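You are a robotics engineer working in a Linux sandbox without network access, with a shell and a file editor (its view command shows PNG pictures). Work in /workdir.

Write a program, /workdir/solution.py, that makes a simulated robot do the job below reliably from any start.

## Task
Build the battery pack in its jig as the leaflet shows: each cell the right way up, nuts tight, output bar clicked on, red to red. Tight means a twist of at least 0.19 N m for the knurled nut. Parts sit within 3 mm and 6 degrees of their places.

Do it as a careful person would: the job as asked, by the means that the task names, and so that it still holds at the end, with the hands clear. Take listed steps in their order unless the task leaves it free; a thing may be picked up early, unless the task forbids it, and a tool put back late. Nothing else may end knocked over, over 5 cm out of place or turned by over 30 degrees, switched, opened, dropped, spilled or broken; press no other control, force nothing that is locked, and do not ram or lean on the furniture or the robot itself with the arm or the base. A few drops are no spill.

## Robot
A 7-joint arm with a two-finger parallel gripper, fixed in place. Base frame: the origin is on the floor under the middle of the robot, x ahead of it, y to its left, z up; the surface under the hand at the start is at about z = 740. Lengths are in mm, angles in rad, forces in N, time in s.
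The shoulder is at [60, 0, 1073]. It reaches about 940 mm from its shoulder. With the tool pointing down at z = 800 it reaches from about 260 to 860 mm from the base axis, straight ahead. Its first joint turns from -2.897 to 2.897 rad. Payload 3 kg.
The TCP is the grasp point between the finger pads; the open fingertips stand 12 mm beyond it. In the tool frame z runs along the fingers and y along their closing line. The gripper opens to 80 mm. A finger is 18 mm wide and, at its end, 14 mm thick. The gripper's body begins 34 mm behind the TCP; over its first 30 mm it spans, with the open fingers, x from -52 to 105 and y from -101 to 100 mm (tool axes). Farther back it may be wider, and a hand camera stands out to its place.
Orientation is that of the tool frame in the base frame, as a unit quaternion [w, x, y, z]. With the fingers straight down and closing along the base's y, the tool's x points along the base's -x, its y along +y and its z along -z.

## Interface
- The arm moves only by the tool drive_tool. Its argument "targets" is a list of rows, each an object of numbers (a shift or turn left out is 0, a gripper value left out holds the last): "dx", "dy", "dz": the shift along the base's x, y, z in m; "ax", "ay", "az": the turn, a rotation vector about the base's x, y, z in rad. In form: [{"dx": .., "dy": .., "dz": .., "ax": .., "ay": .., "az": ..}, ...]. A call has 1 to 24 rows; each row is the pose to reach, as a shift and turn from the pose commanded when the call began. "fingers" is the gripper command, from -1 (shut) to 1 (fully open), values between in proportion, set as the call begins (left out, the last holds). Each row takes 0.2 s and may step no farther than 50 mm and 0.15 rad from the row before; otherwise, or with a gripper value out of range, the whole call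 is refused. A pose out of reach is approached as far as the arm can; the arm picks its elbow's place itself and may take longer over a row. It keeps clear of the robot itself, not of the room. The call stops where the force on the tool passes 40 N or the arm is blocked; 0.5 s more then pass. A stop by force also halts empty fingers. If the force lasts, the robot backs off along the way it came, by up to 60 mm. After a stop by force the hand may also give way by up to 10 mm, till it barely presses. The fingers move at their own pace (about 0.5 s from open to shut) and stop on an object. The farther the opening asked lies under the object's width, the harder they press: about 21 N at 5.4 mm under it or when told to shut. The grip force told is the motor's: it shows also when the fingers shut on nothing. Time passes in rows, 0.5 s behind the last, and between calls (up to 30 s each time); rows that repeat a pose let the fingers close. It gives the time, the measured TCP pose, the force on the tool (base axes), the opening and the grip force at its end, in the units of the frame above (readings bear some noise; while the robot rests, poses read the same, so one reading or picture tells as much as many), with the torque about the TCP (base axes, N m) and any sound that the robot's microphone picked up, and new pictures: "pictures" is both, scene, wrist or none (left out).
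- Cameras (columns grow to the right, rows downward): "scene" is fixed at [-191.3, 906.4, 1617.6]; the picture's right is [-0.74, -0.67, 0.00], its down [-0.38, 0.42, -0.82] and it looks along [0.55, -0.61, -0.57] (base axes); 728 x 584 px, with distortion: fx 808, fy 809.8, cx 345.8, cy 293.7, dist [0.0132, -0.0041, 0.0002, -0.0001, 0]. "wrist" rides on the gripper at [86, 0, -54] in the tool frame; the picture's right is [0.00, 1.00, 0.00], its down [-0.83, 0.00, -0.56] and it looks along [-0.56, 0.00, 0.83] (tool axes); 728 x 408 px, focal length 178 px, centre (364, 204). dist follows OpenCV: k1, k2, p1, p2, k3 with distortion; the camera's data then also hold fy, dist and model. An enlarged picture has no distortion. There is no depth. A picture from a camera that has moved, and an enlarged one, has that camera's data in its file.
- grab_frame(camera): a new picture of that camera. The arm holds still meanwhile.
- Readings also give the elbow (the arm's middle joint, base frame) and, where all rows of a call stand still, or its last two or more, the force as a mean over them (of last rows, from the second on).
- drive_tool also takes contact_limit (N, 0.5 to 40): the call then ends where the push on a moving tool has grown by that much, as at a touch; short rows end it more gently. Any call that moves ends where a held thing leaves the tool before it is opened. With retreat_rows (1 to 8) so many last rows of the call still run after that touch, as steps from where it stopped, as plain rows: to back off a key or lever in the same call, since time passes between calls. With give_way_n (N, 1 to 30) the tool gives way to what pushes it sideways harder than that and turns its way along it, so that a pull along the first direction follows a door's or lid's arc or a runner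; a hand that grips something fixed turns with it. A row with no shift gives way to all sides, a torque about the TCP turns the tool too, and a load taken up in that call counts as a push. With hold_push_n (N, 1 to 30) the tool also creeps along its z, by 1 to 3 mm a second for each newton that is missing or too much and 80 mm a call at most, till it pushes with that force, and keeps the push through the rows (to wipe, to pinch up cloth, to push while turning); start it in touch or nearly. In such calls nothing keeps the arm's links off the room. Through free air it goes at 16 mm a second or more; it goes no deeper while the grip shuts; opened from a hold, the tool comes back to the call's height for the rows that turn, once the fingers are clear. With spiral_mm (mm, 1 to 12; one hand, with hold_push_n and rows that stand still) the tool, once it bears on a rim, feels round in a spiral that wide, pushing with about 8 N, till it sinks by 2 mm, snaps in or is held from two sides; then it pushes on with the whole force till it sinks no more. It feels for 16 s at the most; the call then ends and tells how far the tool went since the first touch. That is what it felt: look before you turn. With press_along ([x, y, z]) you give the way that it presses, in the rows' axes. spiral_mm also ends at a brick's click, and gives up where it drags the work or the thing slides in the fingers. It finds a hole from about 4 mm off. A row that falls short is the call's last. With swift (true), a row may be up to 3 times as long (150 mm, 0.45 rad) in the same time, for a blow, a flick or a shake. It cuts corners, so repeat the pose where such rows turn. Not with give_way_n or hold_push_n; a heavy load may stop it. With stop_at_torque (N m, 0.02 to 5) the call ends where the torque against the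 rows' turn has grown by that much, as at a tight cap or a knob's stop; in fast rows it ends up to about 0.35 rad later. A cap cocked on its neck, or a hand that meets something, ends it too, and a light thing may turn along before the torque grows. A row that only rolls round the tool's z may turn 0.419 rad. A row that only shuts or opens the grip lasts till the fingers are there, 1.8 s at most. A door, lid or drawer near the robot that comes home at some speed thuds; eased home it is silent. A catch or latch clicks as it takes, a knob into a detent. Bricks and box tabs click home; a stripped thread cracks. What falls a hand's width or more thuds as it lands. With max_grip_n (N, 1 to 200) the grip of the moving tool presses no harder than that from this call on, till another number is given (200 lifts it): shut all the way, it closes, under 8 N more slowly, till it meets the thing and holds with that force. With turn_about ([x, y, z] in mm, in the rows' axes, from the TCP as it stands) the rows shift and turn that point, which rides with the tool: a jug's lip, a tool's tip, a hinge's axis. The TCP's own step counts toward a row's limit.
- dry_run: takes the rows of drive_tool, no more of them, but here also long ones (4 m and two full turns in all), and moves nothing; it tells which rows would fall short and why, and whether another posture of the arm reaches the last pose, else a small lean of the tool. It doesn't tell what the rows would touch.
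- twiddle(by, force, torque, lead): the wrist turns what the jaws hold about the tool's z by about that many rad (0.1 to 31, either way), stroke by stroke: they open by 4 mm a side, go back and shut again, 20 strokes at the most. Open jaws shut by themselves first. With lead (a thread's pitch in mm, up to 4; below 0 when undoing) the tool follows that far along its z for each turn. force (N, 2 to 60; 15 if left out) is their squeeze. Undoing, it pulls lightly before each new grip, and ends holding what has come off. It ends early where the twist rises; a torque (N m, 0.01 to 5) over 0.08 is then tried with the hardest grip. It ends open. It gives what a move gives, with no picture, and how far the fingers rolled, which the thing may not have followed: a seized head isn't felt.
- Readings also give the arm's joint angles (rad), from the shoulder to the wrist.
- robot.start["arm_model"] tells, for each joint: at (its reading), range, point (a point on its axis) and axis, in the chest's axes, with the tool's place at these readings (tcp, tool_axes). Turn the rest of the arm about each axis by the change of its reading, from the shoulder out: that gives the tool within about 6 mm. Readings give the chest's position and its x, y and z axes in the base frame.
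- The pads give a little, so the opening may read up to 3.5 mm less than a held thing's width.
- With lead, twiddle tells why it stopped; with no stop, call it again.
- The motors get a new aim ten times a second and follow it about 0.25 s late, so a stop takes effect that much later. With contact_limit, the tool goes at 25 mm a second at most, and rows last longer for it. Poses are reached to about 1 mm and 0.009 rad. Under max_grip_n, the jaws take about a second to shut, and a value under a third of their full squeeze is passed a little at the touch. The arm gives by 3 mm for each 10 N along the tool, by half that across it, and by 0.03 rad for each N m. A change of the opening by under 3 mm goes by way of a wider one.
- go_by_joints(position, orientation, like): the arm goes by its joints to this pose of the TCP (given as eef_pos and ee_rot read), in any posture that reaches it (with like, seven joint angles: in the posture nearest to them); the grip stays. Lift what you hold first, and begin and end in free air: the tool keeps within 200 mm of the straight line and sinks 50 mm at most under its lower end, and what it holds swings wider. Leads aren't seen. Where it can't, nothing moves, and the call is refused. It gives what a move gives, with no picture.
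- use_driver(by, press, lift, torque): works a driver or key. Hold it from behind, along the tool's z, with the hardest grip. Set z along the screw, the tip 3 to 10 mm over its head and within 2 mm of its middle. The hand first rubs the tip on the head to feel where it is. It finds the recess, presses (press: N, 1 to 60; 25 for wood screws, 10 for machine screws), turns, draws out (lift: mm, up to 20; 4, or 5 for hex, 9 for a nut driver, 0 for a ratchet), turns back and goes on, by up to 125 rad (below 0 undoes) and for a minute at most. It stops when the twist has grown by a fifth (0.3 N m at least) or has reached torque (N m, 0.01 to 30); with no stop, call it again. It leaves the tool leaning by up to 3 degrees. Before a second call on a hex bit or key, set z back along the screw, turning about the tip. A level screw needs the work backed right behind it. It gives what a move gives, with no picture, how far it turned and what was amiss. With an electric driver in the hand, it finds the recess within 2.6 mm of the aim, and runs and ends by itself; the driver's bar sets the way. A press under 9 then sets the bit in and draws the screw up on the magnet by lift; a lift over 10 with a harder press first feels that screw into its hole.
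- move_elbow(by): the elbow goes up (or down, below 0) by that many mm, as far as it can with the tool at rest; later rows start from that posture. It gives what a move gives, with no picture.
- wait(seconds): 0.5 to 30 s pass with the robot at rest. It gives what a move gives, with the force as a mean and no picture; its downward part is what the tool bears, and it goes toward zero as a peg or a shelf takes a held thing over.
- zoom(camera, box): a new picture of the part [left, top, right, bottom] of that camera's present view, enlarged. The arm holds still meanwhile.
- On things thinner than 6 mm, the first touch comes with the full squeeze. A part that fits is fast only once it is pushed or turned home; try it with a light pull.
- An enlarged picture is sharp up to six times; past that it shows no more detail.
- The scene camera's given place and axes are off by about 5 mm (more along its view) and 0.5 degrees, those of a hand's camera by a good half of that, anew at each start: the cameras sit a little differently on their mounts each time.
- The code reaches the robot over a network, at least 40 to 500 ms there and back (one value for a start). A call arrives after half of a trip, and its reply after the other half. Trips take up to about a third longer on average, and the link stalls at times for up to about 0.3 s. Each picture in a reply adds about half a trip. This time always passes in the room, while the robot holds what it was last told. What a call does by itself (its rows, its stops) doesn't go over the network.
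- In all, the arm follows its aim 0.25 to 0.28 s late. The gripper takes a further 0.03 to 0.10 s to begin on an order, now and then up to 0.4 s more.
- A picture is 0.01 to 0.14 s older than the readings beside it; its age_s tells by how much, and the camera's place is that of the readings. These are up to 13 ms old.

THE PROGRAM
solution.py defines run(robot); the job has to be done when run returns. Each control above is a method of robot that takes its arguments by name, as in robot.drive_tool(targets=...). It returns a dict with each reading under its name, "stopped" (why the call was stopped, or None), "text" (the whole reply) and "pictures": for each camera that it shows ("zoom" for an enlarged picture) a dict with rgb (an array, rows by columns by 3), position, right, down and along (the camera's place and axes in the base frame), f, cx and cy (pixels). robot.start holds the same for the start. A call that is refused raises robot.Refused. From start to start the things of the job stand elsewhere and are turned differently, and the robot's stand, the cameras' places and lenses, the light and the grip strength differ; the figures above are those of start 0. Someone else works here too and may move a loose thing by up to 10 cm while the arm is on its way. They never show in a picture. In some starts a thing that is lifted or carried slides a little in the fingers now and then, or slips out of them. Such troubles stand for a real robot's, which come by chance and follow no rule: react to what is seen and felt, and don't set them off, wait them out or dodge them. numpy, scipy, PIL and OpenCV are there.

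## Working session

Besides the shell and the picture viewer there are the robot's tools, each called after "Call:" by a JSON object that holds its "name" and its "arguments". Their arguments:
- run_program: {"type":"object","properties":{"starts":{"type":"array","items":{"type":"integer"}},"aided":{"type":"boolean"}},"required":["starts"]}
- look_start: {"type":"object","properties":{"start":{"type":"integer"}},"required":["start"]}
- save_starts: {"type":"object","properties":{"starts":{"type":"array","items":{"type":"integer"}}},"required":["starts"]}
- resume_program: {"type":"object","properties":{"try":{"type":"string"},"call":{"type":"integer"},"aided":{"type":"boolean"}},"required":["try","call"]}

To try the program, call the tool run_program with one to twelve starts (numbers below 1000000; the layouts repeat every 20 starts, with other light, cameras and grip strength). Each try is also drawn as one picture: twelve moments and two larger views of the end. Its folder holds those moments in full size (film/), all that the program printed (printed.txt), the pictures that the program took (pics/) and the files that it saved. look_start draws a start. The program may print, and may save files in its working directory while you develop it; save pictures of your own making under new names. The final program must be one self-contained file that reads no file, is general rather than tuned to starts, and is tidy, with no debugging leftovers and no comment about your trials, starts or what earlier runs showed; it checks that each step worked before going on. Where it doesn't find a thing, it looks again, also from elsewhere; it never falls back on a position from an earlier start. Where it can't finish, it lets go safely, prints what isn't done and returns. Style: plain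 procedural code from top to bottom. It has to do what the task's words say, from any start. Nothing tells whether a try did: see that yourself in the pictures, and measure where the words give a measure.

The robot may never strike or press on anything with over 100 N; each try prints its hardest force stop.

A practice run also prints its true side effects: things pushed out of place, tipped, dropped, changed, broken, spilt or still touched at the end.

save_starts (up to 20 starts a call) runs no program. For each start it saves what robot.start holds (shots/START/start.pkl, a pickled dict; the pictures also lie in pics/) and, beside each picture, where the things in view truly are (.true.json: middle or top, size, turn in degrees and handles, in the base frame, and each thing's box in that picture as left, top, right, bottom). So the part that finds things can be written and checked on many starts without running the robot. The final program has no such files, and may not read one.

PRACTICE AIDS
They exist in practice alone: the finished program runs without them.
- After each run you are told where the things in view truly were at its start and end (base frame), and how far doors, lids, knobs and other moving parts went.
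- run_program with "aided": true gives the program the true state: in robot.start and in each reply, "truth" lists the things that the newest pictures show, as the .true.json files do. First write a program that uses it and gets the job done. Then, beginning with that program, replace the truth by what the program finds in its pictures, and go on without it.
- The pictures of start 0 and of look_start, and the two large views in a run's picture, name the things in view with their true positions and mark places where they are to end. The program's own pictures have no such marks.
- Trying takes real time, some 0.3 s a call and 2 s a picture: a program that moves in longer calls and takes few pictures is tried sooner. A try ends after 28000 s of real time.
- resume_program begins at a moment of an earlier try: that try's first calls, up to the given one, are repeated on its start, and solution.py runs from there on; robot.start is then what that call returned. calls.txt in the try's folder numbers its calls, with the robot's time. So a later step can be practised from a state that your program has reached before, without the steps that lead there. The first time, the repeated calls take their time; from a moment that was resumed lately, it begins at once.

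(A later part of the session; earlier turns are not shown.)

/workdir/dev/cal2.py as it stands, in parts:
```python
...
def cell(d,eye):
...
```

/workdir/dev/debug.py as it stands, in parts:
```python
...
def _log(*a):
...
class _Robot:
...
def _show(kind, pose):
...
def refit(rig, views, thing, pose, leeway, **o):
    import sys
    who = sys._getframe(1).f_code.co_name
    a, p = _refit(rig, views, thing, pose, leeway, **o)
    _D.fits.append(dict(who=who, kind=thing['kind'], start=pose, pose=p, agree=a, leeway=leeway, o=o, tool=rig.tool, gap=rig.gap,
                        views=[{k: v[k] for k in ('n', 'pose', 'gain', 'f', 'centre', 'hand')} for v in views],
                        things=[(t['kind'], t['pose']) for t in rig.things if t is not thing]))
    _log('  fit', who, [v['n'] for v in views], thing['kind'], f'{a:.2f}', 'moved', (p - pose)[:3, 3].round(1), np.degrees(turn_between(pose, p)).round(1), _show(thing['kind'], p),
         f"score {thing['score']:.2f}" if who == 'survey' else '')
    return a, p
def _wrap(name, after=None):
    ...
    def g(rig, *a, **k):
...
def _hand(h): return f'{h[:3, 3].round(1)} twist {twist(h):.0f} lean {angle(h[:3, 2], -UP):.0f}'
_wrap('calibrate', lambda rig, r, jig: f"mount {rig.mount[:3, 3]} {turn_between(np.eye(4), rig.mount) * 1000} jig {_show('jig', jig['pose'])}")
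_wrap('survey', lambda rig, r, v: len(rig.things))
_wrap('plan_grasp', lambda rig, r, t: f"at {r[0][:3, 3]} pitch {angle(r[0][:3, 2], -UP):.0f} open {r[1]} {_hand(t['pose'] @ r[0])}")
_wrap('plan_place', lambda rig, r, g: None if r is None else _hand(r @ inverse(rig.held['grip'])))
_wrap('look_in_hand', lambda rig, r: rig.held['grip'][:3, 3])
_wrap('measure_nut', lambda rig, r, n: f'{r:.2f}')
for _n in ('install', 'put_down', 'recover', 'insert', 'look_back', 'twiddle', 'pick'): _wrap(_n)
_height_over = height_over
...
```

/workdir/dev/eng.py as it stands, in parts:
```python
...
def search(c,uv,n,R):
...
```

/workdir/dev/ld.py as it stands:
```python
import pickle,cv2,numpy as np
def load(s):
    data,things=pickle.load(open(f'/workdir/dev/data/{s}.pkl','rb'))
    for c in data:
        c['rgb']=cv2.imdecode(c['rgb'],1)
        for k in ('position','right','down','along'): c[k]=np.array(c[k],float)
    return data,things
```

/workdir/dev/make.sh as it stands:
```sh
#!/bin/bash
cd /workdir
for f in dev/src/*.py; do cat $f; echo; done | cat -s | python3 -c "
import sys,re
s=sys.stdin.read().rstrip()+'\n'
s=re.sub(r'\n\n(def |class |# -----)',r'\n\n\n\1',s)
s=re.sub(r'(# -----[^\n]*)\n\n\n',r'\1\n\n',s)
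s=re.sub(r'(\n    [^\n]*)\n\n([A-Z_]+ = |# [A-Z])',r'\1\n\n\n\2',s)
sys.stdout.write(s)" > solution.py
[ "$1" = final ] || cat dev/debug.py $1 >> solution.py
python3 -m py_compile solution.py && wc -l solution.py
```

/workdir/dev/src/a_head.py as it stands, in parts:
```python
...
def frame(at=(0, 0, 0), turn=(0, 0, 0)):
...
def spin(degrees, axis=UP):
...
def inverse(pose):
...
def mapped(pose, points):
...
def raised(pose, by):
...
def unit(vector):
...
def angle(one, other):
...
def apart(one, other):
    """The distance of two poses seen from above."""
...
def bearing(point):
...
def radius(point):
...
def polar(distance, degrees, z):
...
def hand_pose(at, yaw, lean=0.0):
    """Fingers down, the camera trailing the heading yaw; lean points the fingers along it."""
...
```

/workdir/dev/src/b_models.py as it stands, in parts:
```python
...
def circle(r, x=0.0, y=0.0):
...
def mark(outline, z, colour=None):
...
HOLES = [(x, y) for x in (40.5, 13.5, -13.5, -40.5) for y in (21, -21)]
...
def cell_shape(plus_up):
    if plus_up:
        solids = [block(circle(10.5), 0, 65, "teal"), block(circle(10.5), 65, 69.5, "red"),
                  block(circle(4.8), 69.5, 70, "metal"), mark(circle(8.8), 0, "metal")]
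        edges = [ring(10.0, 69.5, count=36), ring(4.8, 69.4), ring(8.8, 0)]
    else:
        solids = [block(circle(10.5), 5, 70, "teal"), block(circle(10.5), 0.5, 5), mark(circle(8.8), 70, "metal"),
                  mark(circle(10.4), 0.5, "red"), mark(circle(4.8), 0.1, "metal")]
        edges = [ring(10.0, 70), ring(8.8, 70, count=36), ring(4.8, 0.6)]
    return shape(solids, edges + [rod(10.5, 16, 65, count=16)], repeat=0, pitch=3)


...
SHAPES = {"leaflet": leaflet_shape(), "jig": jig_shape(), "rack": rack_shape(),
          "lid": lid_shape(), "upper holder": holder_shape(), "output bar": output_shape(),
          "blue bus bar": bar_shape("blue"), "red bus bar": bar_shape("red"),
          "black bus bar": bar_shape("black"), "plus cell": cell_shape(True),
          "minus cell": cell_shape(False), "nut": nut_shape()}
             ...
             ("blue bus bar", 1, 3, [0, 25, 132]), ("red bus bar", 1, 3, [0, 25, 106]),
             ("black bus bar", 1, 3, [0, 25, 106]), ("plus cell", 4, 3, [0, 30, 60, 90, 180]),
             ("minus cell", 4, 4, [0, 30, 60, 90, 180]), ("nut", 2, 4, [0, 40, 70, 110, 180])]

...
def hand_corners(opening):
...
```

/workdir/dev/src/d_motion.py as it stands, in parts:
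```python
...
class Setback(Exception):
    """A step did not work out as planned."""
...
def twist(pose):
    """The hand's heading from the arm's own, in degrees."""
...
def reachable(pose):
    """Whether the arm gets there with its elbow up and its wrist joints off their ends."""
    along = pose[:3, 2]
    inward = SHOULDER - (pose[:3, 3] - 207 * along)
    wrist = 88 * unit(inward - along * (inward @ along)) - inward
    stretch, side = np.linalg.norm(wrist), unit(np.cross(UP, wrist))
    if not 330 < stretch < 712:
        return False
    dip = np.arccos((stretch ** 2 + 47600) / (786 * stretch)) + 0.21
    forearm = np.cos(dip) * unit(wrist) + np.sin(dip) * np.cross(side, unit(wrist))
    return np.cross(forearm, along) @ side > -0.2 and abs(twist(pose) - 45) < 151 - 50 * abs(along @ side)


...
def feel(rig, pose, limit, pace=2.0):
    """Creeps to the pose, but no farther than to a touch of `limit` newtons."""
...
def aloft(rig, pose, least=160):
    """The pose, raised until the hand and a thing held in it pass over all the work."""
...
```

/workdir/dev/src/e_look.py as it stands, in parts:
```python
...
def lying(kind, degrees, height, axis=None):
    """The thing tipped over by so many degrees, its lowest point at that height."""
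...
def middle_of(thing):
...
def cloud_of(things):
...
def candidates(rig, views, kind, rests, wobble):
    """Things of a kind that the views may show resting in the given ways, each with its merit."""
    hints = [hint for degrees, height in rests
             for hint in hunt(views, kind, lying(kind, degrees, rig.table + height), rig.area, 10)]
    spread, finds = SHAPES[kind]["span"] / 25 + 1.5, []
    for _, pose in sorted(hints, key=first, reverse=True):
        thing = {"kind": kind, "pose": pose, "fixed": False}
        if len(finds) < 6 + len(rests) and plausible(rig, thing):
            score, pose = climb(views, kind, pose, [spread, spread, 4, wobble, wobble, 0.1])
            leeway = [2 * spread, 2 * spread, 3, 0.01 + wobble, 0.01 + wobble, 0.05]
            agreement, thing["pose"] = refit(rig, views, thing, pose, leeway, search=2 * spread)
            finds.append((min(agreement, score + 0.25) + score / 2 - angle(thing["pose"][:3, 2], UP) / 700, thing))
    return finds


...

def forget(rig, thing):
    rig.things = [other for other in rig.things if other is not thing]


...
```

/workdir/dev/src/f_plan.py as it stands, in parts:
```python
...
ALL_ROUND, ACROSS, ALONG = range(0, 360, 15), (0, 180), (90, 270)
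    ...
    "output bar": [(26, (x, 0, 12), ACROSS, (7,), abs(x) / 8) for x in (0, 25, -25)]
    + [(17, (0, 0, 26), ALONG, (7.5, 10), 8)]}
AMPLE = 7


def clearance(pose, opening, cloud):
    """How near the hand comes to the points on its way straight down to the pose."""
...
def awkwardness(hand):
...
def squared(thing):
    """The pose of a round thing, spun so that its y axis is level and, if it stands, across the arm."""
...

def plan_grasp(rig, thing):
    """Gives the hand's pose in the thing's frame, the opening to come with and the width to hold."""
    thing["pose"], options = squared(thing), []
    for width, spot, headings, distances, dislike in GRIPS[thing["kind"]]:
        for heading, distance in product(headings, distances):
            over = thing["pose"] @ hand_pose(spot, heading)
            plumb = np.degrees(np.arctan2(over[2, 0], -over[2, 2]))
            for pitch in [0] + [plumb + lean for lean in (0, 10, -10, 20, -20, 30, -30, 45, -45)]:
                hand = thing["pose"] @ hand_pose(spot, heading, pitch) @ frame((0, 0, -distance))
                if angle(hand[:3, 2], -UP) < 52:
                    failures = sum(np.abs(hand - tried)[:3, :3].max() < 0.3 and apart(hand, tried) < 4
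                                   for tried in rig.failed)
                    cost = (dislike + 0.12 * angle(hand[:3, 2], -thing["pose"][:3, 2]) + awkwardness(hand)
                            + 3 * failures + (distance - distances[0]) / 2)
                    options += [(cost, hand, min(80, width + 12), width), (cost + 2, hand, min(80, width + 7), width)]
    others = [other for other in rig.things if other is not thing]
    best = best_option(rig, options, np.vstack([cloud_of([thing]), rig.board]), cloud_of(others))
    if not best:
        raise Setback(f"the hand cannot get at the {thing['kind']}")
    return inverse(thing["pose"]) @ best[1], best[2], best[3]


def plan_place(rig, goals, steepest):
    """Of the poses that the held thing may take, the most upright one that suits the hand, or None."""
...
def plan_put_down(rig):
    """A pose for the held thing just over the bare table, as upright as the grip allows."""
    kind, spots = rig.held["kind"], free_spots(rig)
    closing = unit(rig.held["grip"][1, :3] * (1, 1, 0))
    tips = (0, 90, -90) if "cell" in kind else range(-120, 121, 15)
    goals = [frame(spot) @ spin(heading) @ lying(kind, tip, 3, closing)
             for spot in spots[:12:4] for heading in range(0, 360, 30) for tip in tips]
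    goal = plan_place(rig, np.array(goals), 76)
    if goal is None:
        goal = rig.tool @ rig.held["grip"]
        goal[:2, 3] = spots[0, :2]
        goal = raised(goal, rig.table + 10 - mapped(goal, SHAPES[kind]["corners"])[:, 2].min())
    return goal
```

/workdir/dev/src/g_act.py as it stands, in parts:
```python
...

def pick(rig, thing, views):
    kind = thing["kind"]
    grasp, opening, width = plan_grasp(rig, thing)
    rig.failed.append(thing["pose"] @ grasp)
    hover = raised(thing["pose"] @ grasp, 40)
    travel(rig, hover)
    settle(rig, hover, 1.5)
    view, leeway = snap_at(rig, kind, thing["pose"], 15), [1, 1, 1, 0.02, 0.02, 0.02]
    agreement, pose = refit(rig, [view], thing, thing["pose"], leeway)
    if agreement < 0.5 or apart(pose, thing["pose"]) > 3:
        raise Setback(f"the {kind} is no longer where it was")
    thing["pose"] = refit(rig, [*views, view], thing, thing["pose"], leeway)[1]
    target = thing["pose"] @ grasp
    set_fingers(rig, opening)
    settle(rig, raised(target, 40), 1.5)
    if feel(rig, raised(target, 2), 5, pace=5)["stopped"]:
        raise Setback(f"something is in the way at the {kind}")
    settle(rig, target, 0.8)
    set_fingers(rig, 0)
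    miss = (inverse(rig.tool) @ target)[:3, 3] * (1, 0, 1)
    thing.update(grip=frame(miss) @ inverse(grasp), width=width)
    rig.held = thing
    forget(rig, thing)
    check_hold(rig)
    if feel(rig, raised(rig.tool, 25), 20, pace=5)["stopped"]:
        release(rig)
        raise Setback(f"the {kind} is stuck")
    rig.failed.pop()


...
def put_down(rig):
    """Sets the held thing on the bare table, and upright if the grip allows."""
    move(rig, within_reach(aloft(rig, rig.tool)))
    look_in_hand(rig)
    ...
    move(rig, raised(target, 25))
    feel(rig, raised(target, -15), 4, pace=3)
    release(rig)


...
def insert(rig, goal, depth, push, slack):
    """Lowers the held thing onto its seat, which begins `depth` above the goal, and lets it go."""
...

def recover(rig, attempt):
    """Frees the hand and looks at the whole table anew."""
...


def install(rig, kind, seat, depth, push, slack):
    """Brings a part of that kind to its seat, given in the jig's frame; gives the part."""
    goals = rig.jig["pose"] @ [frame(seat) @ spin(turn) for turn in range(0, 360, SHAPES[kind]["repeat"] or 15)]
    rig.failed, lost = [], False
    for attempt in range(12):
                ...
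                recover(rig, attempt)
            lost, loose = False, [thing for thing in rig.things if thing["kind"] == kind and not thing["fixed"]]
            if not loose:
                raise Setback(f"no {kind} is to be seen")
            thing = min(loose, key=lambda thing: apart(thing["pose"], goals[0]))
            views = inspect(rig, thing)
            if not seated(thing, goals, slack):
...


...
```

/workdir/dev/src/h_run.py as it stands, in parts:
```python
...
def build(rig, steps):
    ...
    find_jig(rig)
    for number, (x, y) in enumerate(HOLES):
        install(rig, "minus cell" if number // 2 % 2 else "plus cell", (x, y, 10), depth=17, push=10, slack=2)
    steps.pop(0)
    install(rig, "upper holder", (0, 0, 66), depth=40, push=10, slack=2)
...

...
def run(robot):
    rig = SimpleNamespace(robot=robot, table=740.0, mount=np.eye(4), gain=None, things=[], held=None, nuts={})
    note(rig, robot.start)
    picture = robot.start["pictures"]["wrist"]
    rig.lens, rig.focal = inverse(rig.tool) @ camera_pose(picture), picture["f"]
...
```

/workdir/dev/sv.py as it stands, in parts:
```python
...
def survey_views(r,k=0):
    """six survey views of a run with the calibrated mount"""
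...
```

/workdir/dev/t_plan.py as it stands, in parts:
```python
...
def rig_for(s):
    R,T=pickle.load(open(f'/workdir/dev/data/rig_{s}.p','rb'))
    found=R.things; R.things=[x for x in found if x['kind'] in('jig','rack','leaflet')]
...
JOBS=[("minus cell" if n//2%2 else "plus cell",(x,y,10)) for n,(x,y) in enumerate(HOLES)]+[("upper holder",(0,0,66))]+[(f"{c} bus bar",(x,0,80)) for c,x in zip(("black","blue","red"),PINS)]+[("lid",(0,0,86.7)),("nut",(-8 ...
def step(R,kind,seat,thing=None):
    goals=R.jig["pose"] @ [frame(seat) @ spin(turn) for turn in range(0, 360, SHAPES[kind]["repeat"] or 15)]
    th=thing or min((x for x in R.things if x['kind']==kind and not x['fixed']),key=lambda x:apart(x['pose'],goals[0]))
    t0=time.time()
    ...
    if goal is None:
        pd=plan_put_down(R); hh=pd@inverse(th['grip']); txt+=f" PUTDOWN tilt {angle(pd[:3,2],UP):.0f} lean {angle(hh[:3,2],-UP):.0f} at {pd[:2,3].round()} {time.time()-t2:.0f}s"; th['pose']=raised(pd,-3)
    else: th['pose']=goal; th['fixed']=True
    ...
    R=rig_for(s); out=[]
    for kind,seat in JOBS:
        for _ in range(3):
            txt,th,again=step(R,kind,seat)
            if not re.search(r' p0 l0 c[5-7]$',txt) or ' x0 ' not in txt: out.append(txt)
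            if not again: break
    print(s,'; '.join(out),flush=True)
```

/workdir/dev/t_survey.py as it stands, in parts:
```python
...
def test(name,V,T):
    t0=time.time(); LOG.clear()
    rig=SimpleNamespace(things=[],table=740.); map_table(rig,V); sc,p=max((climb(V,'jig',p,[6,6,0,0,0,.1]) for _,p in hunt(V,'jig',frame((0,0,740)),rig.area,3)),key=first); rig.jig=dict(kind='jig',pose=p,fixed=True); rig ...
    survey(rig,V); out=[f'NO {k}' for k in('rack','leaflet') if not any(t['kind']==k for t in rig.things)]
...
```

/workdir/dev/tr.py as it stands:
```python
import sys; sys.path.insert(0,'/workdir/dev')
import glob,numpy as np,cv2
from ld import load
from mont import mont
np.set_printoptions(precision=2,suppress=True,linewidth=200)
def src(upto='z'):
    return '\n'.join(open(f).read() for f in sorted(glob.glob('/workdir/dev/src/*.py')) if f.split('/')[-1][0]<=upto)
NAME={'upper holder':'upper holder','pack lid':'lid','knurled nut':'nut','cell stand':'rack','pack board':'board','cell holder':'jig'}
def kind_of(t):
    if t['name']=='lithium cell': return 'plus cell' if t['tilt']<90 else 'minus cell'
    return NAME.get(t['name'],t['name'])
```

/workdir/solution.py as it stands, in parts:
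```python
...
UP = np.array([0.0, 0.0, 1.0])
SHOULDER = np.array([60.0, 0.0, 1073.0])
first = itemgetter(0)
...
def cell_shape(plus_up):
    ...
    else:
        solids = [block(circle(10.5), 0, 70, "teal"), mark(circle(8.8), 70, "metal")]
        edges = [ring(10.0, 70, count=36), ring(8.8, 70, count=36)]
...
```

```bash
cd /workdir; sed -i 's/if not 330 < stretch < 712:/if not 255 < stretch < 712:/' dev/src/d_motion.py; python3 - <<'E'
import sys,time; sys.path.insert(0,'/workdir/dev')
from t_plan import *
R=rig_for(17); th=max((x for x in R.things if 'cell' in x['kind']),key=lambda x:radius(x['pose'][:3,3])); print(th['pose'][:3,3])
for x in R.things: print(x['kind'],x['pose'][:3,3].round(),end='; ')
print()
th['pose']=squared(th)
for hd in (0,180):
  for lean in (20,30,35,40,45,50,60):
    h=th['pose']@hand_pose((0,0,58),hd,lean*(1 if hd==0 else -1))@frame((0,0,-7.2))
    along=h[:3,2]; inward = SHOULDER - (h[:3, 3] - 207 * along); wrist = 88 * unit(inward - along * (inward @ along)) - inward
    print(hd,lean,round(np.linalg.norm(wrist)),reachable(h),reachable(aloft(R,h)),round(twist(h)),round(mapped(h,hand_corners(33))[:,2].min()),clearance(h,33,cloud_of([th])),clearance(h,33,cloud_of([x for x in R.things if x is not th])))
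for s in range(20):
    R=rig_for(s); print(s,'jig b',round(bearing(R.jig['pose'][:3,3])),'r',round(radius(R.jig['pose'][:3,3])),[(x['kind'][:5],round(radius(middle_of(x)))) for x in R.things if not 400<radius(middle_of(x))<790 and x['kind']!='leaflet'])
E
```

```text
[691.   619.   740.05]
jig [621. 223. 740.]; leaflet [833. 240. 740.]; rack [620. 476. 736.]; plus cell [691. 619. 740.]; plus cell [800. 444. 740.]; minus cell [592. 498. 745.]; minus cell [648. 545. 745.]; plus cell [462. 217. 740.]; plus cell [731. 476. 740.]; minus cell [592. 451. 745.]; minus cell [648. 404. 745.]; upper holder [767. 235. 740.]; red bus bar [ 642. -118.  746.]; blue bus bar [497.  59. 740.]; black bus bar [439. -99. 740.]; lid [759. -63. 753.]; nut [ 693. -119.  746.]; nut [ 671. -207.  745.]; output bar [685. -16. 746.]; 
0 20 735 False False 0 790 5.999999999999986 -6.211382189106786
0 30 713 False True 0 781 6.000000000000028 -12.786030253347498
0 35 705 True True 0 772 6.000000000000043 -12.786030253347434
0 40 699 True True 0 762 5.999999999999979 -12.786030253347562
0 45 695 True True 0 753 5.999999999999979 -12.786030253347377
0 50 694 True True 0 744 5.999999999999947 -12.786030253347583
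0 60 698 False False 0 728 6.000000000000043 -19.9413672409039
180 20 735 False False 180 790 6.000000000000014 7.0
180 30 713 False True 180 789 6.000000000000021 1.9191922936406627
180 35 705 True True 180 789 6.00000000000005 -2.699962893999782
180 40 699 True True 180 789 5.9999999999999964 -7.694321132193409
180 45 695 True True 180 788 5.9999999999999964 -9.983857031569869
180 50 694 True True 180 785 5.999999999999918 -9.98104268551856
180 60 698 False False 180 774 6.000000000000007 -10.626959364084087
0 jig b 12 r 573 []
1 jig b 6 r 611 [('nut', 822)]
2 jig b 7 r 568 [('upper', 861), ('nut', 801)]
3 jig b 20 r 645 [('plus ', 798), ('minus', 840), ('plus ', 842), ('upper', 879)]
4 jig b 12 r 570 [('blue ', 381)]
5 jig b 12 r 573 []
6 jig b 13 r 524 [('blue ', 338)]
7 jig b 18 r 589 [('upper', 836)]
8 jig b 7 r 616 [('upper', 794), ('nut', 834)]
9 jig b 8 r 513 []
10 jig b 19 r 535 [('minus', 813), ('black', 345)]
11 jig b 17 r 581 [('upper', 884), ('blue ', 383)]
12 jig b 17 r 582 [('plus ', 844)]
13 jig b 11 r 616 [('upper', 833)]
14 jig b 8 r 513 [('red b', 375), ('blue ', 371)]
15 jig b 17 r 584 [('upper', 826), ('red b', 367), ('black', 383)]
16 jig b 13 r 522 []
17 jig b 22 r 603 [('plus ', 884), ('plus ', 863), ('minus', 802), ('plus ', 823), ('black', 392)]
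18 jig b 2 r 557 [('nut', 791)]
19 jig b 8 r 564 [('blue ', 383)]
```

```bash
cd /workdir; python3 - <<'E'
import sys,time; sys.path.insert(0,'/workdir/dev')
from t_plan import *
from sv import survey_views
import t_survey
V,T=survey_views('019_start1'); R1=t_survey.test('1',V,T)
for x in R1.things:
    if x['kind']=='nut': print(x['pose'][:3,3],x['pose'][:3,2],bearing(x['pose'][:3,3]))
b=R1.board; print(b.min(0),b.max(0))
for s in range(20):
    for t in ldata(s)[1]:
        if t['name']=='knurled nut' and t['tilt']>3: print(s,t['centre'],t['yaw'],t['tilt'],round(radius(np.array(t['centre']))))
R=rig_for(1); th=max((x for x in R.things if 'nut' in x['kind']),key=lambda x:radius(x['pose'][:3,3])); c=middle_of(th); R.board=np.zeros((0,3))
for d in range(0,360,30):
    P=spin(d)@spin(35,(0,1,0)); P[:3,3]=c-P[:3,:3]@SHAPES['nut']['middle']; th['pose']=P
    try: g,o,w=plan_grasp(R,th); h=th['pose']@g; print(d,'pitch',round(angle(g[:3,2],-UP)),'lean',round(angle(h[:3,2],-UP)),'roll',round(90-angle(h[:3,1],UP)),'twist',round(twist(h)))
    except Setback: print(d,'none')
E
```

```text
1 jig 0.90 11s board 1295 | worst [(1.14, 'nut'), (1.14, 'plus cell')] | false [(0.77, 'nut'), (0.77, 'nut')]
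[ 687.43 -337.34  745.67] [-0.  0.  1.] -28.26461880890273
[ 795.16 -353.84  743.28] [ 0. -0.  1.] -25.70231195662798
[ 625. -355.  746.] [1150.   85.  746.]
0 [629.0, -308.0, 751.0] 20.0 38 647
1 [800.0, -359.0, 751.0] 169.0 35 822
11 [565.0, -261.0, 751.0] 70.0 38 568
13 [700.0, -295.0, 751.0] -145.0 41 705
17 [666.0, -206.0, 751.0] -105.0 42 640
0 pitch 44 lean 13 roll -9 twist 14
30 pitch 55 lean 20 roll 0 twist 56
60 pitch 44 lean 13 roll -9 twist 74
90 pitch 14 lean 22 roll -9 twist 102
120 pitch 15 lean 20 roll 0 twist 146
150 pitch 4 lean 31 roll -9 twist 161
180 pitch 25 lean 10 roll 0 twist 26
210 pitch 15 lean 20 roll 0 twist 56
240 pitch 44 lean 13 roll -9 twist 98
270 pitch 44 lean 13 roll -9 twist 128
300 pitch 55 lean 20 roll 0 twist 146
330 pitch 45 lean 10 roll 0 twist -4
```

```bash
cd /workdir; python3 dev/rv.py /tmp/a.png 2 560 019_start0:pin_down:lid 019_start5:pick:lid 019_start5:pin_down:nut 2>&1 | tail -3; python3 -c "
import cv2; im=cv2.imread('/tmp/a.png'); print(im.shape)"
```

```text
(3360, 1120, 3)
```

View /tmp/a.png

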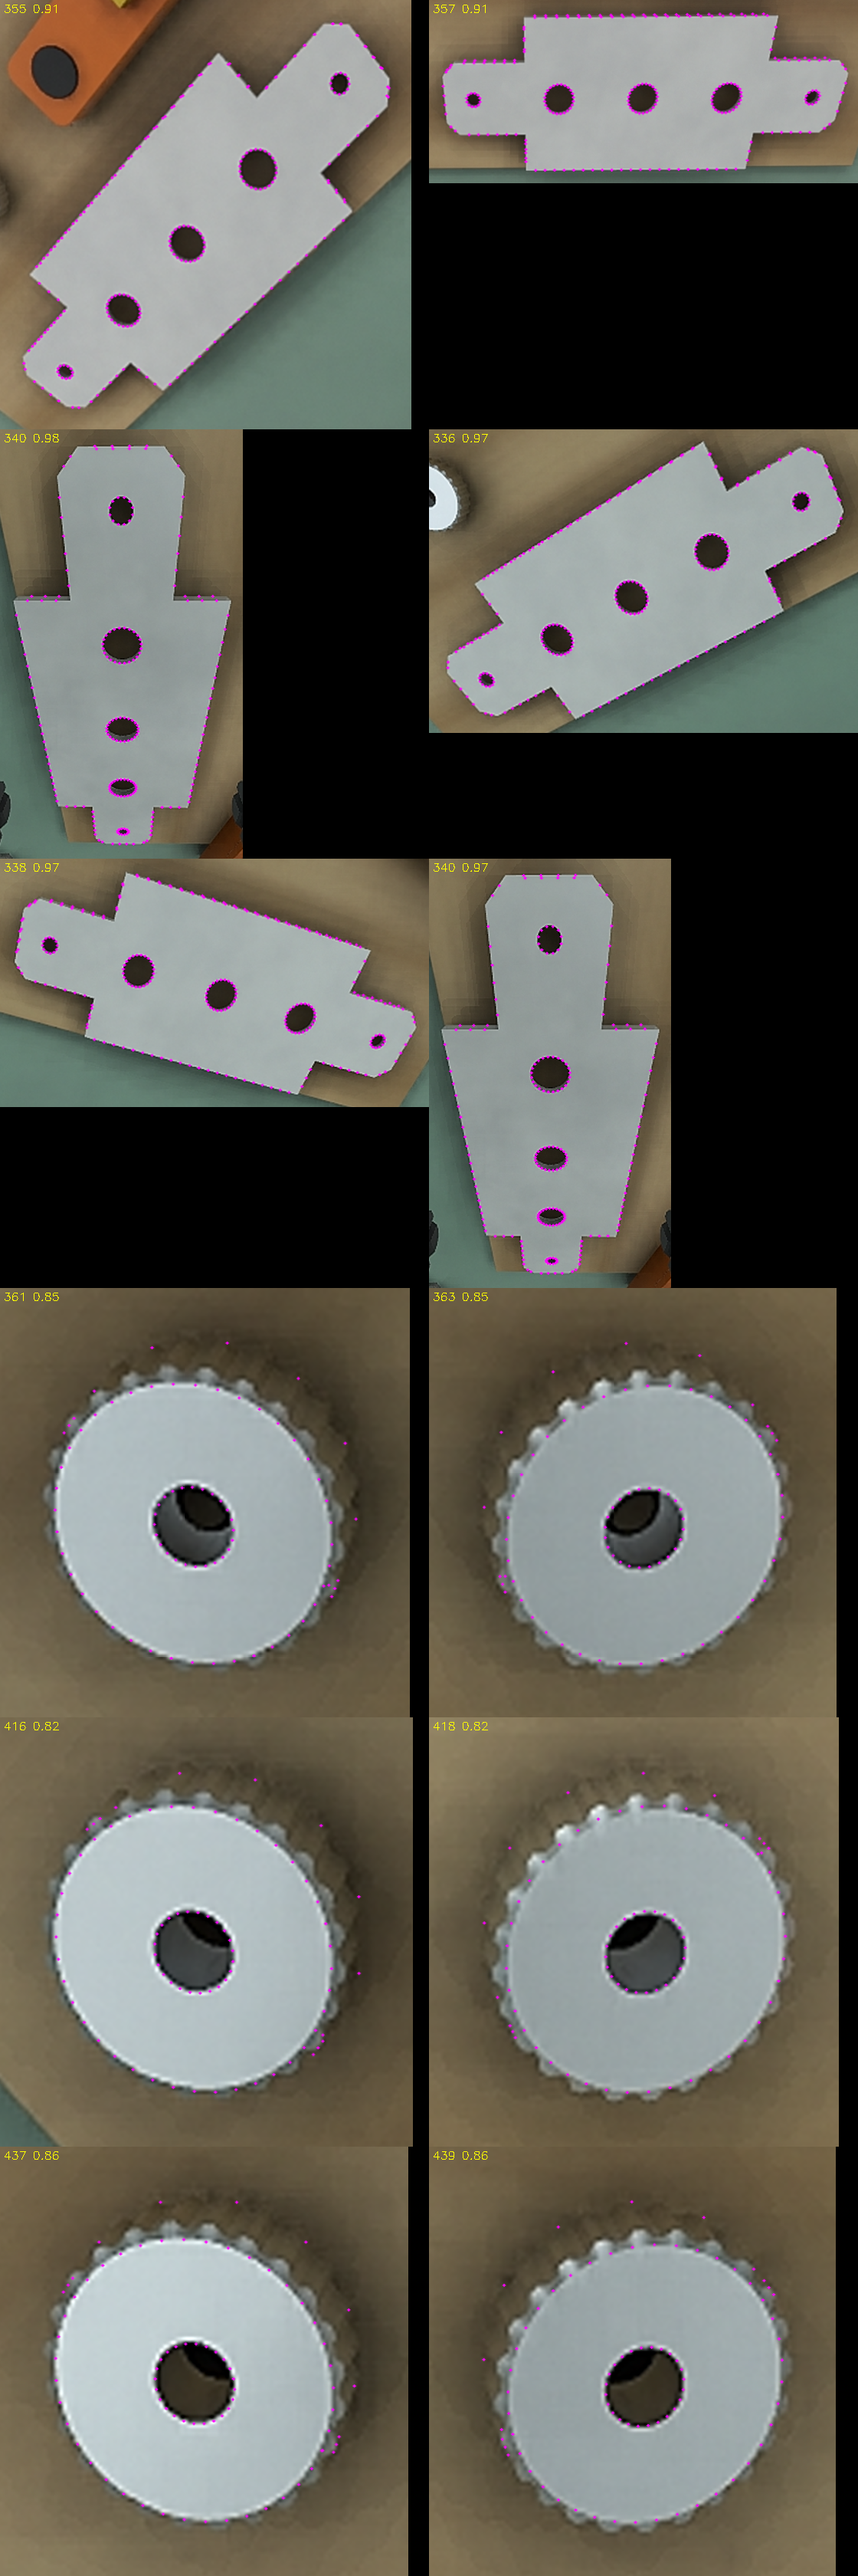

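```bash
cd /workdir; python3 - <<'E'
def sub(p,*pairs):
    p='dev/src/'+p; s=open(p).read()
    for a,b in pairs:
        assert s.count(a)==1,(p,a,s.count(a)); s=s.replace(a,b)
    open(p,'w').write(s)
sub('f_plan.py',
('def plan_grasp(rig, thing):','def plan_grasp(rig, thing, goals):'),
('''            for pitch in [0] + [plumb + lean for lean in (0, 10, -10, 20, -20, 30, -30, 45, -45)]:
                hand = thing["pose"] @ hand_pose(spot, heading, pitch) @ frame((0, 0, -distance))
                if angle(hand[:3, 2], -UP) < 52:
                    failures = sum(np.abs(hand - tried)[:3, :3].max() < 0.3 and apart(hand, tried) < 4
                                   for tried in rig.failed)
                    cost = (dislike + 0.12 * angle(hand[:3, 2], -thing["pose"][:3, 2]) + awkwardness(hand)
                            + 3 * failures + (distance - distances[0]) / 2)
''','''            for pitch in [0, *(plumb + LEANS)]:
                grasp = hand_pose(spot, heading, pitch) @ frame((0, 0, -distance))
                hand = thing["pose"] @ grasp
                if angle(hand[:3, 2], -UP) < 52:
                    failures = sum(np.abs(hand - tried)[:3, :3].max() < 0.3 and apart(hand, tried) < 4
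                                   for tried in rig.failed)
                    regrip = len(goals) == 1 and not reachable(goals[0] @ grasp)
                    cost = (dislike + 0.12 * angle(grasp[:3, 2], -UP) + awkwardness(hand)
                            + 3 * failures + 5 * regrip + (distance - distances[0]) / 2)
'''),
('AMPLE = 7\n','LEANS = np.array([0, 10, -10, 20, -20, 30, -30, 37, -37, 45, -45])\nAMPLE = 7\n'),
('''    goal = plan_place(rig, np.array(goals), 76)
''','''    if SHAPES[kind]["repeat"] == 360:
        goals = [goal for goal in goals if reachable(goal @ inverse(rig.held["grip"]) @ spin(180))]
    goal = plan_place(rig, np.reshape(goals, (-1, 4, 4)), 76)
'''),
('"""A pose for the held thing just over the bare table, as upright as the grip allows."""','"""A pose for the held thing just over the bare table: upright, and easy to take the other way round."""'))
sub('g_act.py',
('def pick(rig, thing, views):','def pick(rig, thing, views, goals):'),
('plan_grasp(rig, thing)','plan_grasp(rig, thing, goals)'),
('pick(rig, thing, views)\n','pick(rig, thing, views, goals)\n'),
('''            lost, loose = False, [thing for thing in rig.things if thing["kind"] == kind and not thing["fixed"]]
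            if not loose:
                raise Setback(f"no {kind} is to be seen")
            thing = min(loose, key=lambda thing: apart(thing["pose"], goals[0]))
''','''            lost = False
            if not loose(rig, kind):
                raise Setback(f"no {kind} is to be seen")
            thing = min(loose(rig, kind), key=lambda thing: min(apart(thing["pose"], goals[0]), 90))
'''),
('def recover(rig, attempt):','''def loose(rig, *kinds):
    """The things of these kinds that are not yet in their places, those near the robot first."""
    things = [thing for thing in rig.things if thing["kind"] in kinds and not thing["fixed"]]
    return sorted(things, key=lambda thing: radius(middle_of(thing)))


def recover(rig, attempt):'''),
('rig.failed, lost = [], False','rig.failed, rig.doubted, lost = [], [], False'))
sub('e_look.py',
('''            finds.append((min(agreement, score + 0.25) + score / 2 - angle(thing["pose"][:3, 2], UP) / 700, thing))
''','''            doubt = angle(thing["pose"][:3, 2], UP) / 700 + sum(apart(pose, spot) < 25 for spot in rig.doubted) / 10
            finds.append((min(agreement, score + 0.25) + score / 2 - doubt, thing))
'''),
('''        forget(rig, thing)
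        raise Setback(f"the {thing['kind']} is not where''','''        forget(rig, thing)
        rig.doubted.append(thing["pose"])
        raise Setback(f"the {thing['kind']} is not where'''))
sub('h_run.py',
('''    for number, (x, y) in enumerate(HOLES):
        install(rig, "minus cell" if number // 2 % 2 else "plus cell", (x, y, 10), depth=17, push=10, slack=2)
''','''    holes = {"plus cell": HOLES[0:2] + HOLES[4:6], "minus cell": HOLES[2:4] + HOLES[6:8]}
    while kinds := [kind for kind in holes if holes[kind]]:
        kind = next((cell["kind"] for cell in loose(rig, *kinds)), kinds[0])
        install(rig, kind, (*holes[kind].pop(0), 10), depth=17, push=10, slack=2)
'''),
('''    rig = SimpleNamespace(robot=robot, table=740.0, mount=np.eye(4), gain=None, things=[], held=None, nuts={})
''','''    rig = SimpleNamespace(robot=robot, table=740.0, mount=np.eye(4), gain=None,
                          things=[], held=None, nuts={}, failed=[], doubted=[])
'''))
s=open('dev/t_plan.py').read()
s=s.replace("plan_grasp(R,th)","plan_grasp(R,th,goals)").replace("min((x for x in R.things if x['kind']==kind and not x['fixed']),key=lambda x:apart(x['pose'],goals[0]))","loose(R,kind)[0]")
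s=s.replace("    for kind,seat in JOBS:\n","    todo=list(JOBS)\n    while todo:\n        c=loose(R,'plus cell','minus cell'); kind,seat=next((j for j in todo if c and j[0]==c[0]['kind']),todo[0]); todo.remove((kind,seat))\n")
s=s.replace("or ' x0 ' not in txt","or not re.search(' x-?0 ',txt)").replace("if not again: break","if not again: break")
open('dev/t_plan.py','w').write(s)
s=open('dev/t_survey.py').read().replace("things=[],table=740.","things=[],table=740.,doubted=[]"); open('dev/t_survey.py','w').write(s)
E
export OMP_NUM_THREADS=1; time (python3 dev/t_plan.py 0 1 2 3 4 5 6 7 8 9 > /tmp/p1.txt 2>&1 &  python3 dev/t_plan.py 10 11 12 13 14 15 16 17 18 19 > /tmp/p2.txt 2>&1; wait); cat /tmp/p1.txt /tmp/p2.txt | sed 's/lid w72 x20 z10 p0 l0 c7;\?//; s/ c7//g'
```

```text
0  nut w25 x-0 z15 p0 l38
1  nut: NO GRASP r824
2 upper w72 x-23 z17 p20 l20 PUTDOWN tilt 0 lean 20 at [428. 409.] 0s; black w12 x0 z22 p0 l10; red b w12 x0 z22 p0 l20;  nut w25 x-1 z15 p10 l10
3 plus  w21 x-1 z65 p10 l10; minus w21 x-2 z65 p20 l20; plus  w21 x-2 z65 p20 l20; upper w34 x-74 z16 p10 l10; blue  w12 x1 z22 p10 l10; 
4 
5 red b w12 x0 z22 p0 l6
6 upper w72 x20 z18 p0 l0 c5; blue  w12 x1 z22 p10 l10; 
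7 upper w72 x3 z17 p20 l20 PUTDOWN tilt 0 lean 20 at [ 450. -351.] 0s; blue  w12 x0 z22 p0 l6; lid w34 x-72 z10 p0 l0
8 upper w72 x20 z18 p0 l0 c5; red b w12 x0 z22 p0 l9;  nut w25 x-2 z17 p20 l20
9 
10 minus w21 x-1 z65 p10 l10 PUTDOWN tilt 0 lean 10 at [ 605. -354.] 0s; blue  w12 x1 z22 p10 l10; red b w12 x0 z22 p0 l8; 
11 upper w34 x-75 z15 p20 l20; blue  w12 x-0 z22 p0 l7; nut w25 x-2 z18 p17 l22
12 plus  w21 x-2 z65 p20 l20; black w12 x-0 z22 p0 l7; 
13 upper w72 x22 z18 p10 l10;  nut w25 x-3 z17 p21 l20
14 outpu w26 x-25 z19 p0 l0
15 upper w72 x40 z18 p0 l0; blue  w12 x0 z22 p0 l5; 
16 blue  w12 x0 z22 p0 l8; red b w12 x0 z22 p0 l8; 
17 minus w21 x-1 z65 p10 l10; plus  w21 x-1 z65 p10 l10; plus  w21 x-3 z64 p30 l30 PUTDOWN tilt 0 lean 30 at [453. 486.] 0s; plus  w21 x-4 z64 p37 l37 PUTDOWN tilt 0 lean 37 at [453. 486.] 0s;  nut w25 x-3 z17 p22 l20
18 blue  w12 x-0 z22 p0 l8; 
19 upper w72 x-20 z18 p0 l0
real	0m44.351s
user	1m25.763s
sys	0m0.112s
```

```bash
cd /workdir; cat > dev/t_fall.py <<'E'
from t_plan import *
CASES=[('plus cell',90),('minus cell',90),('plus cell',180),('red bus bar',106),('blue bus bar',132),('nut',90),('nut',180),('output bar',90)]
for kind,tip in CASES[int(sys.argv[1])::2]:
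  for hd,r in ((0,500),(90,500),(180,700),(250,450)):
    R=rig_for(5); R.doubted=[]; seat=next(s for k,s in JOBS if k==kind)
    at=polar(r,-38,740); R.things=[x for x in R.things if apart(x['pose'],frame(at))>130 or x['fixed']]; R.board=R.board[np.linalg.norm(R.board[:,:2]-at[:2],axis=1)>120]
    th=dict(kind=kind,pose=frame(at)@spin(hd)@lying(kind,tip,0),fixed=False); R.things.append(th); out=[]
    for _ in range(5):
        txt,th,again=step(R,kind,seat,th); out.append(re.sub(r' at \[.*?\]| c7|^\S+ +','',txt))
        if not again: break
    print(kind,tip,hd,r,' > '.join(out),flush=True)
E
export OMP_NUM_THREADS=1; cd dev; (python3 t_fall.py 0 > /tmp/p1.txt 2>&1 &  python3 t_fall.py 1 > /tmp/p2.txt 2>&1; wait); cat /tmp/p1.txt /tmp/p2.txt | cut -c1-330
```

```text
plus cell 90 0 500 w21 x-6 z62 p53 l37 PUTDOWN tilt 0 lean 53 0s > w21 x0 z65 p0 l0
plus cell 90 90 500 w21 x-6 z62 p53 l37 PUTDOWN tilt 0 lean 53 0s > w21 x0 z65 p0 l0
plus cell 90 180 700 w21 x-7 z60 p70 l20 PUTDOWN tilt 0 lean 70 0s > w21 x0 z65 p0 l0
plus cell 90 250 450 w21 x-5 z63 p45 l45 PUTDOWN tilt 0 lean 45 0s > w21 x0 z65 p0 l0
plus cell 180 0 500 w21 x-3 z7 p135 l45 PUTDOWN tilt 180 lean 45 0s > w21 x-3 z7 p135 l45 PUTDOWN tilt 180 lean 45 0s > w21 x-3 z7 p135 l45 PUTDOWN tilt 180 lean 45 0s > w21 x-3 z7 p135 l45 PUTDOWN tilt 180 lean 45 0s > w21 x-3 z7 p135 l45 PUTDOWN tilt 180 lean 45 0s
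plus cell 180 90 500 w21 x-3 z7 p135 l45 PUTDOWN tilt 180 lean 45 0s > w21 x-3 z7 p135 l45 PUTDOWN tilt 180 lean 45 0s > w21 x-3 z7 p135 l45 PUTDOWN tilt 180 lean 45 0s > w21 x-3 z7 p135 l45 PUTDOWN tilt 180 lean 45 0s > w21 x-3 z7 p135 l45 PUTDOWN tilt 180 lean 45 0s
plus cell 180 180 700 w21 x3 z7 p135 l45 PUTDOWN tilt 90 lean 45 0s > w21 x-7 z60 p70 l20 PUTDOWN tilt 0 lean 70 0s > w21 x0 z65 p0 l0
plus cell 180 250 450 w21 x-3 z7 p135 l45 PUTDOWN tilt 180 lean 45 0s > w21 x-3 z7 p135 l45 PUTDOWN tilt 180 lean 45 0s > w21 x-3 z7 p135 l45 PUTDOWN tilt 180 lean 45 0s > w21 x-3 z7 p135 l45 PUTDOWN tilt 180 lean 45 0s > w21 x-3 z7 p135 l45 PUTDOWN tilt 180 lean 45 0s
blue bus bar 132 0 500 w64 x-3 z3 p87 l45 PUTDOWN tilt 60 lean 27 0s > w12 x-2 z22 p15 l45
blue bus bar 132 90 500 w64 x-19 z3 p95 l37 PUTDOWN tilt 60 lean 35 0s > w12 x-2 z22 p15 l45
blue bus bar 132 180 700 w64 x-19 z2 p102 l30 PUTDOWN tilt 45 lean 57 0s > w12 x-2 z22 p15 l30
blue bus bar 132 250 450 w64 x-19 z3 p87 l45 PUTDOWN tilt 60 lean 27 0s > w12 x-2 z22 p15 l45
nut 180 0 500 w25 x-1 z1 p170 l10 PUTDOWN tilt 180 lean 10 0s > w25 x-3 z6 p135 l45 PUTDOWN tilt 120 lean 15 0s > w25 x-5 z11 p75 l45 PUTDOWN tilt 60 lean 15 0s > w25 x-1 z15 p15 l45
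nut 180 90 500 w25 x-1 z1 p170 l10 PUTDOWN tilt 180 lean 10 0s > w25 x-3 z6 p135 l45 PUTDOWN tilt 120 lean 15 0s > w25 x-5 z11 p75 l45 PUTDOWN tilt 60 lean 15 0s > w25 x-1 z15 p15 l45
nut 180 180 700 w25 x-1 z1 p170 l10 PUTDOWN tilt 180 lean 10 0s > w25 x-2 z6 p135 l45 PUTDOWN tilt 120 lean 15 0s > w25 x-5 z9 p90 l30 PUTDOWN tilt 75 lean 15 0s > w25 x-3 z14 p30 l45
nut 180 250 450 w25 x-1 z1 p170 l10 PUTDOWN tilt 180 lean 10 0s > w25 x-3 z6 p135 l45 PUTDOWN tilt 120 lean 15 0s > w25 x-5 z11 p75 l45 PUTDOWN tilt 60 lean 15 0s > w25 x-1 z15 p15 l45
minus cell 90 0 500 w21 x-6 z62 p53 l37 PUTDOWN tilt 0 lean 53 0s > w21 x0 z65 p0 l0
minus cell 90 90 500 w21 x-6 z62 p53 l37 PUTDOWN tilt 0 lean 53 0s > w21 x0 z65 p0 l0
minus cell 90 180 700 w21 x-7 z60 p70 l20 PUTDOWN tilt 0 lean 70 0s > w21 x0 z65 p0 l0
minus cell 90 250 450 w21 x-5 z63 p45 l45 PUTDOWN tilt 0 lean 45 0s > w21 x0 z65 p0 l0
red bus bar 106 0 500 b w64 x-3 z3 p86 l20 PUTDOWN tilt 60 lean 26 0s > b w12 x-2 z22 p15 l45
red bus bar 106 90 500 b w64 x-3 z3 p86 l20 PUTDOWN tilt 60 lean 26 0s > b w12 x-2 z22 p15 l45
red bus bar 106 180 700 b w64 x-3 z3 p86 l20 PUTDOWN tilt 45 lean 41 0s > b w12 x-2 z22 p15 l30
red bus bar 106 250 450 b w64 x-3 z3 p86 l20 PUTDOWN tilt 45 lean 41 0s > b w12 x-2 z22 p15 l30
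nut 90 0 500 w25 x-4 z13 p45 l45 PUTDOWN tilt 30 lean 15 0s > w25 x-0 z15 p0 l30
nut 90 90 500 w25 x-5 z12 p60 l30 PUTDOWN tilt 45 lean 15 0s > w25 x-0 z15 p0 l45
nut 90 180 700 w25 x-5 z11 p70 l20 PUTDOWN tilt 30 lean 40 0s > w25 x-1 z15 p10 l20
nut 90 250 450 w25 x-4 z13 p45 l45 PUTDOWN tilt 30 lean 15 0s > w25 x0 z15 p0 l30
output bar 90 0 500 bar: NO GRASP r500
output bar 90 90 500 bar: NO GRASP r500
output bar 90 180 700 bar: NO GRASP r700
output bar 90 250 450 bar: NO GRASP r450
```

```bash
cd /workdir; cat > dev/sub.py <<'E'
def sub(p,*pairs):
    p='/workdir/dev/'+(p if p in('debug.py',) else 'src/'+p); s=open(p).read()
    for a,b in pairs:
        assert s.count(a)==1,(p,a,s.count(a)); s=s.replace(a,b)
    open(p,'w').write(s)
E
python3 - <<'E'
import sys; sys.path.insert(0,'dev')
from sub import sub
s=open('dev/src/f_plan.py').read()
old=s[s.index('    tips = (0, 90, -90) if "cell"'):]
sub('f_plan.py',
('(17, (0, 0, 26), ALONG, (7.5, 10), 8)','(17, (0, 0, 31.5), ALONG, (2, 4.5), 8)'),
('0.12 * angle(grasp[:3, 2], -UP)','0.25 * angle(grasp[:3, 2], -UP)'),
(old,'''    tips = (0, 90, -90) if "cell" in kind else range(-120, 121, 15)
    for height, steepest in ((3, 31), (25, 121)):
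        goals = [frame(spot) @ spin(heading) @ lying(kind, tip, height, closing)
                 for spot in spots[:12:4] for heading in range(0, 360, 30) for tip in tips if abs(tip) < steepest]
        if SHAPES[kind]["repeat"] == 360:
            goals = [goal for goal in goals if reachable(goal @ inverse(rig.held["grip"]) @ spin(180))]
        goal = plan_place(rig, np.reshape(goals, (-1, 4, 4)), 76)
        if goal is not None:
            return goal
    goal = rig.tool @ rig.held["grip"]
    goal[:2, 3] = spots[0, :2]
    return raised(goal, rig.table + 5 - mapped(goal, SHAPES[kind]["corners"])[:, 2].min())
'''))
sub('g_act.py',('feel(rig, raised(target, -15), 4, pace=3)','feel(rig, raised(target, -9), 4, pace=3)'))
sub('b_models.py',('("plus cell", 4, 3, [0, 30, 60, 90, 180])','("plus cell", 4, 3, [0, 30, 60, 90])'),('("minus cell", 4, 4, [0, 30, 60, 90, 180])','("minus cell", 4, 4, [0, 30, 60, 90])'),
('''mark(circle(8.8), 70, "metal"),
                  mark(circle(10.4), 0.5, "red"), mark(circle(4.8), 0.1, "metal")]''','mark(circle(8.8), 70, "metal")]'))
sub('debug.py',
(''',
         f"score {thing['score']:.2f}" if who == 'survey' else '')''',')'),
("lambda rig, r, jig: f","lambda rig, r, jig, v: f"),
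("lambda rig, r, v: len(rig.things))","lambda rig, r, v: '; '.join(f\"{t['kind']} {_show(t['kind'], t['pose'])}\" for t in rig.things if not t['fixed']))"),
("lambda rig, r, t: f\"at","lambda rig, r, t, g: f\"at"),
("lambda rig, r, g: None if","lambda rig, r, g, s: None if"),
("lambda rig, r: rig.held['grip'][:3, 3])","lambda rig, r: (r, rig.held['grip'][:3, 3], round(angle(rig.held['grip'][:3, 2], -UP))))\n_wrap('plan_put_down', lambda rig, r: _show(rig.held['kind'], r))\n_wrap('look_back', lambda rig, r, t: r)\n_wrap('twiddle', lambda rig, r, *a: r)\n_wrap('pin_down', lambda rig, r, v, t: (r, _show(t['kind'], t['pose'])))"),
("'insert', 'look_back', 'twiddle', 'pick')","'insert', 'pick', 'screw', 'fasten', 'unwind', 'clear_hand')"),
("    _log('  fit', who,","    if who != 'candidates': _log('  fit', who,"))
E
sed -i "s/,('plus cell',180)//" dev/t_fall.py; sed -i "s/th\['pose'\]=raised(pd,-3)/th['pose']=raised(pd,740-mapped(pd,SHAPES[kind]['corners'])[:,2].min())/" dev/t_plan.py
export OMP_NUM_THREADS=1; cd dev; (python3 t_fall.py 0 > /tmp/p1.txt 2>&1 &  python3 t_fall.py 1 > /tmp/p2.txt 2>&1; wait); cat /tmp/p1.txt /tmp/p2.txt | grep -v '^minus' | cut -c1-200; cd ..; python3 dev/t_plan.py 1 2 7 10 11 17| sed 's/lid w72 x20 z10 p0 l0 c7;\?//; s/ c7//g'; dev/make.sh
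```

```text
plus cell 90 0 500 w21 x-6 z62 p53 l37 PUTDOWN tilt 0 lean 53 0s > w21 x0 z65 p0 l0
plus cell 90 90 500 w21 x-6 z62 p53 l37 PUTDOWN tilt 0 lean 53 0s > w21 x0 z65 p0 l0
plus cell 90 180 700 w21 x-7 z60 p70 l20 PUTDOWN tilt 0 lean 70 0s > w21 x0 z65 p0 l0
plus cell 90 250 450 w21 x-5 z63 p45 l45 PUTDOWN tilt 0 lean 45 0s > w21 x0 z65 p0 l0
red bus bar 106 0 500 b w64 x-8 z8 p61 l45 PUTDOWN tilt 30 lean 31 0s > b w12 x-0 z22 p0 l30
red bus bar 106 90 500 b w64 x-3 z3 p86 l20 PUTDOWN tilt 60 lean 26 0s > b w12 x-2 z22 p15 l45
red bus bar 106 180 700 b w64 x-3 z3 p86 l20 PUTDOWN tilt 30 lean 56 0s > b w12 x0 z22 p0 l30
red bus bar 106 250 450 b w64 x-8 z8 p61 l45 PUTDOWN tilt 30 lean 31 0s > b w12 x-0 z22 p0 l30
nut 90 0 500 w25 x-4 z13 p45 l45 PUTDOWN tilt 30 lean 15 0s > w25 x-0 z15 p0 l30
nut 90 90 500 w25 x-5 z12 p60 l30 PUTDOWN tilt 30 lean 30 0s > w25 x0 z15 p0 l30
nut 90 180 700 w25 x-5 z11 p70 l20 PUTDOWN tilt 30 lean 40 0s > w25 x-1 z15 p10 l20
nut 90 250 450 w25 x-4 z13 p45 l45 PUTDOWN tilt 30 lean 15 0s > w25 x0 z15 p0 l30
output bar 90 0 500 w17 x0 z32 p80 l10 PUTDOWN tilt 15 lean 65 0s > w26 x0 z19 p0 l15
output bar 90 90 500 w17 x0 z32 p80 l10 PUTDOWN tilt 30 lean 50 0s > w17 x0 z34 p0 l30
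output bar 90 180 700 w17 x0 z32 p80 l10 PUTDOWN tilt 30 lean 50 0s > w17 x-0 z34 p0 l30
output bar 90 250 450 w17 x0 z32 p80 l10 PUTDOWN tilt 15 lean 65 0s > w26 x0 z19 p0 l15
blue bus bar 132 0 500 w64 x-3 z3 p87 l45 PUTDOWN tilt 45 lean 42 0s > w12 x-0 z22 p0 l45
blue bus bar 132 90 500 w64 x-19 z3 p95 l37 PUTDOWN tilt 60 lean 35 0s > w12 x-2 z22 p15 l45
blue bus bar 132 180 700 w64 x-19 z2 p102 l30 PUTDOWN tilt 30 lean 72 0s > w12 x0 z22 p0 l30
blue bus bar 132 250 450 w64 x-19 z3 p87 l45 PUTDOWN tilt 45 lean 42 0s > w12 x-0 z22 p0 l45
nut 180 0 500 w25 x-1 z1 p170 l10 PUTDOWN tilt 120 lean 70 0s > w25 x-5 z9 p100 l20 PUTDOWN tilt 30 lean 70 0s > w25 x-1 z15 p10 l20
nut 180 90 500 w25 x-1 z1 p170 l10 PUTDOWN tilt 120 lean 70 0s > w25 x-5 z9 p100 l20 PUTDOWN tilt 30 lean 70 0s > w25 x-1 z15 p10 l20
nut 180 180 700 w25 x-1 z1 p170 l10 PUTDOWN tilt 120 lean 70 0s > w25 x-5 z9 p100 l20 PUTDOWN tilt 30 lean 70 0s > w25 x-1 z15 p10 l20
nut 180 250 450 w25 x-1 z1 p170 l10 PUTDOWN tilt 120 lean 70 0s > w25 x-5 z9 p100 l20 PUTDOWN tilt 30 lean 70 0s > w25 x-1 z15 p10 l20
1  nut: NO GRASP r824
2 upper w72 x-23 z17 p20 l20 PUTDOWN tilt 0 lean 20 at [428. 409.] 0s; black w12 x0 z22 p0 l10; red b w12 x0 z22 p0 l20;  nut w25 x-1 z15 p10 l10
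7 upper w34 x72 z16 p0 l0; blue  w12 x0 z22 p0 l6; lid w34 x-72 z10 p0 l0
10 minus w21 x-1 z65 p10 l10 PUTDOWN tilt 0 lean 10 at [ 605. -354.] 0s; blue  w12 x1 z22 p10 l10 (3+0s); red b w12 x0 z22 p0 l8; 
11 upper w34 x-75 z15 p20 l20; blue  w12 x-0 z22 p0 l7; nut w25 x-1 z18 p7 l31
17 minus w21 x-1 z65 p10 l10; plus  w21 x-1 z65 p10 l10; plus  w21 x-3 z64 p30 l30 PUTDOWN tilt 0 lean 30 at [453. 486.] 0s; plus  w21 x-4 z64 p37 l37 PUTDOWN tilt 0 lean 37 at [453. 486.] 0s;  nut w25 x-3 z17 p22 l20
1428 solution.py
```

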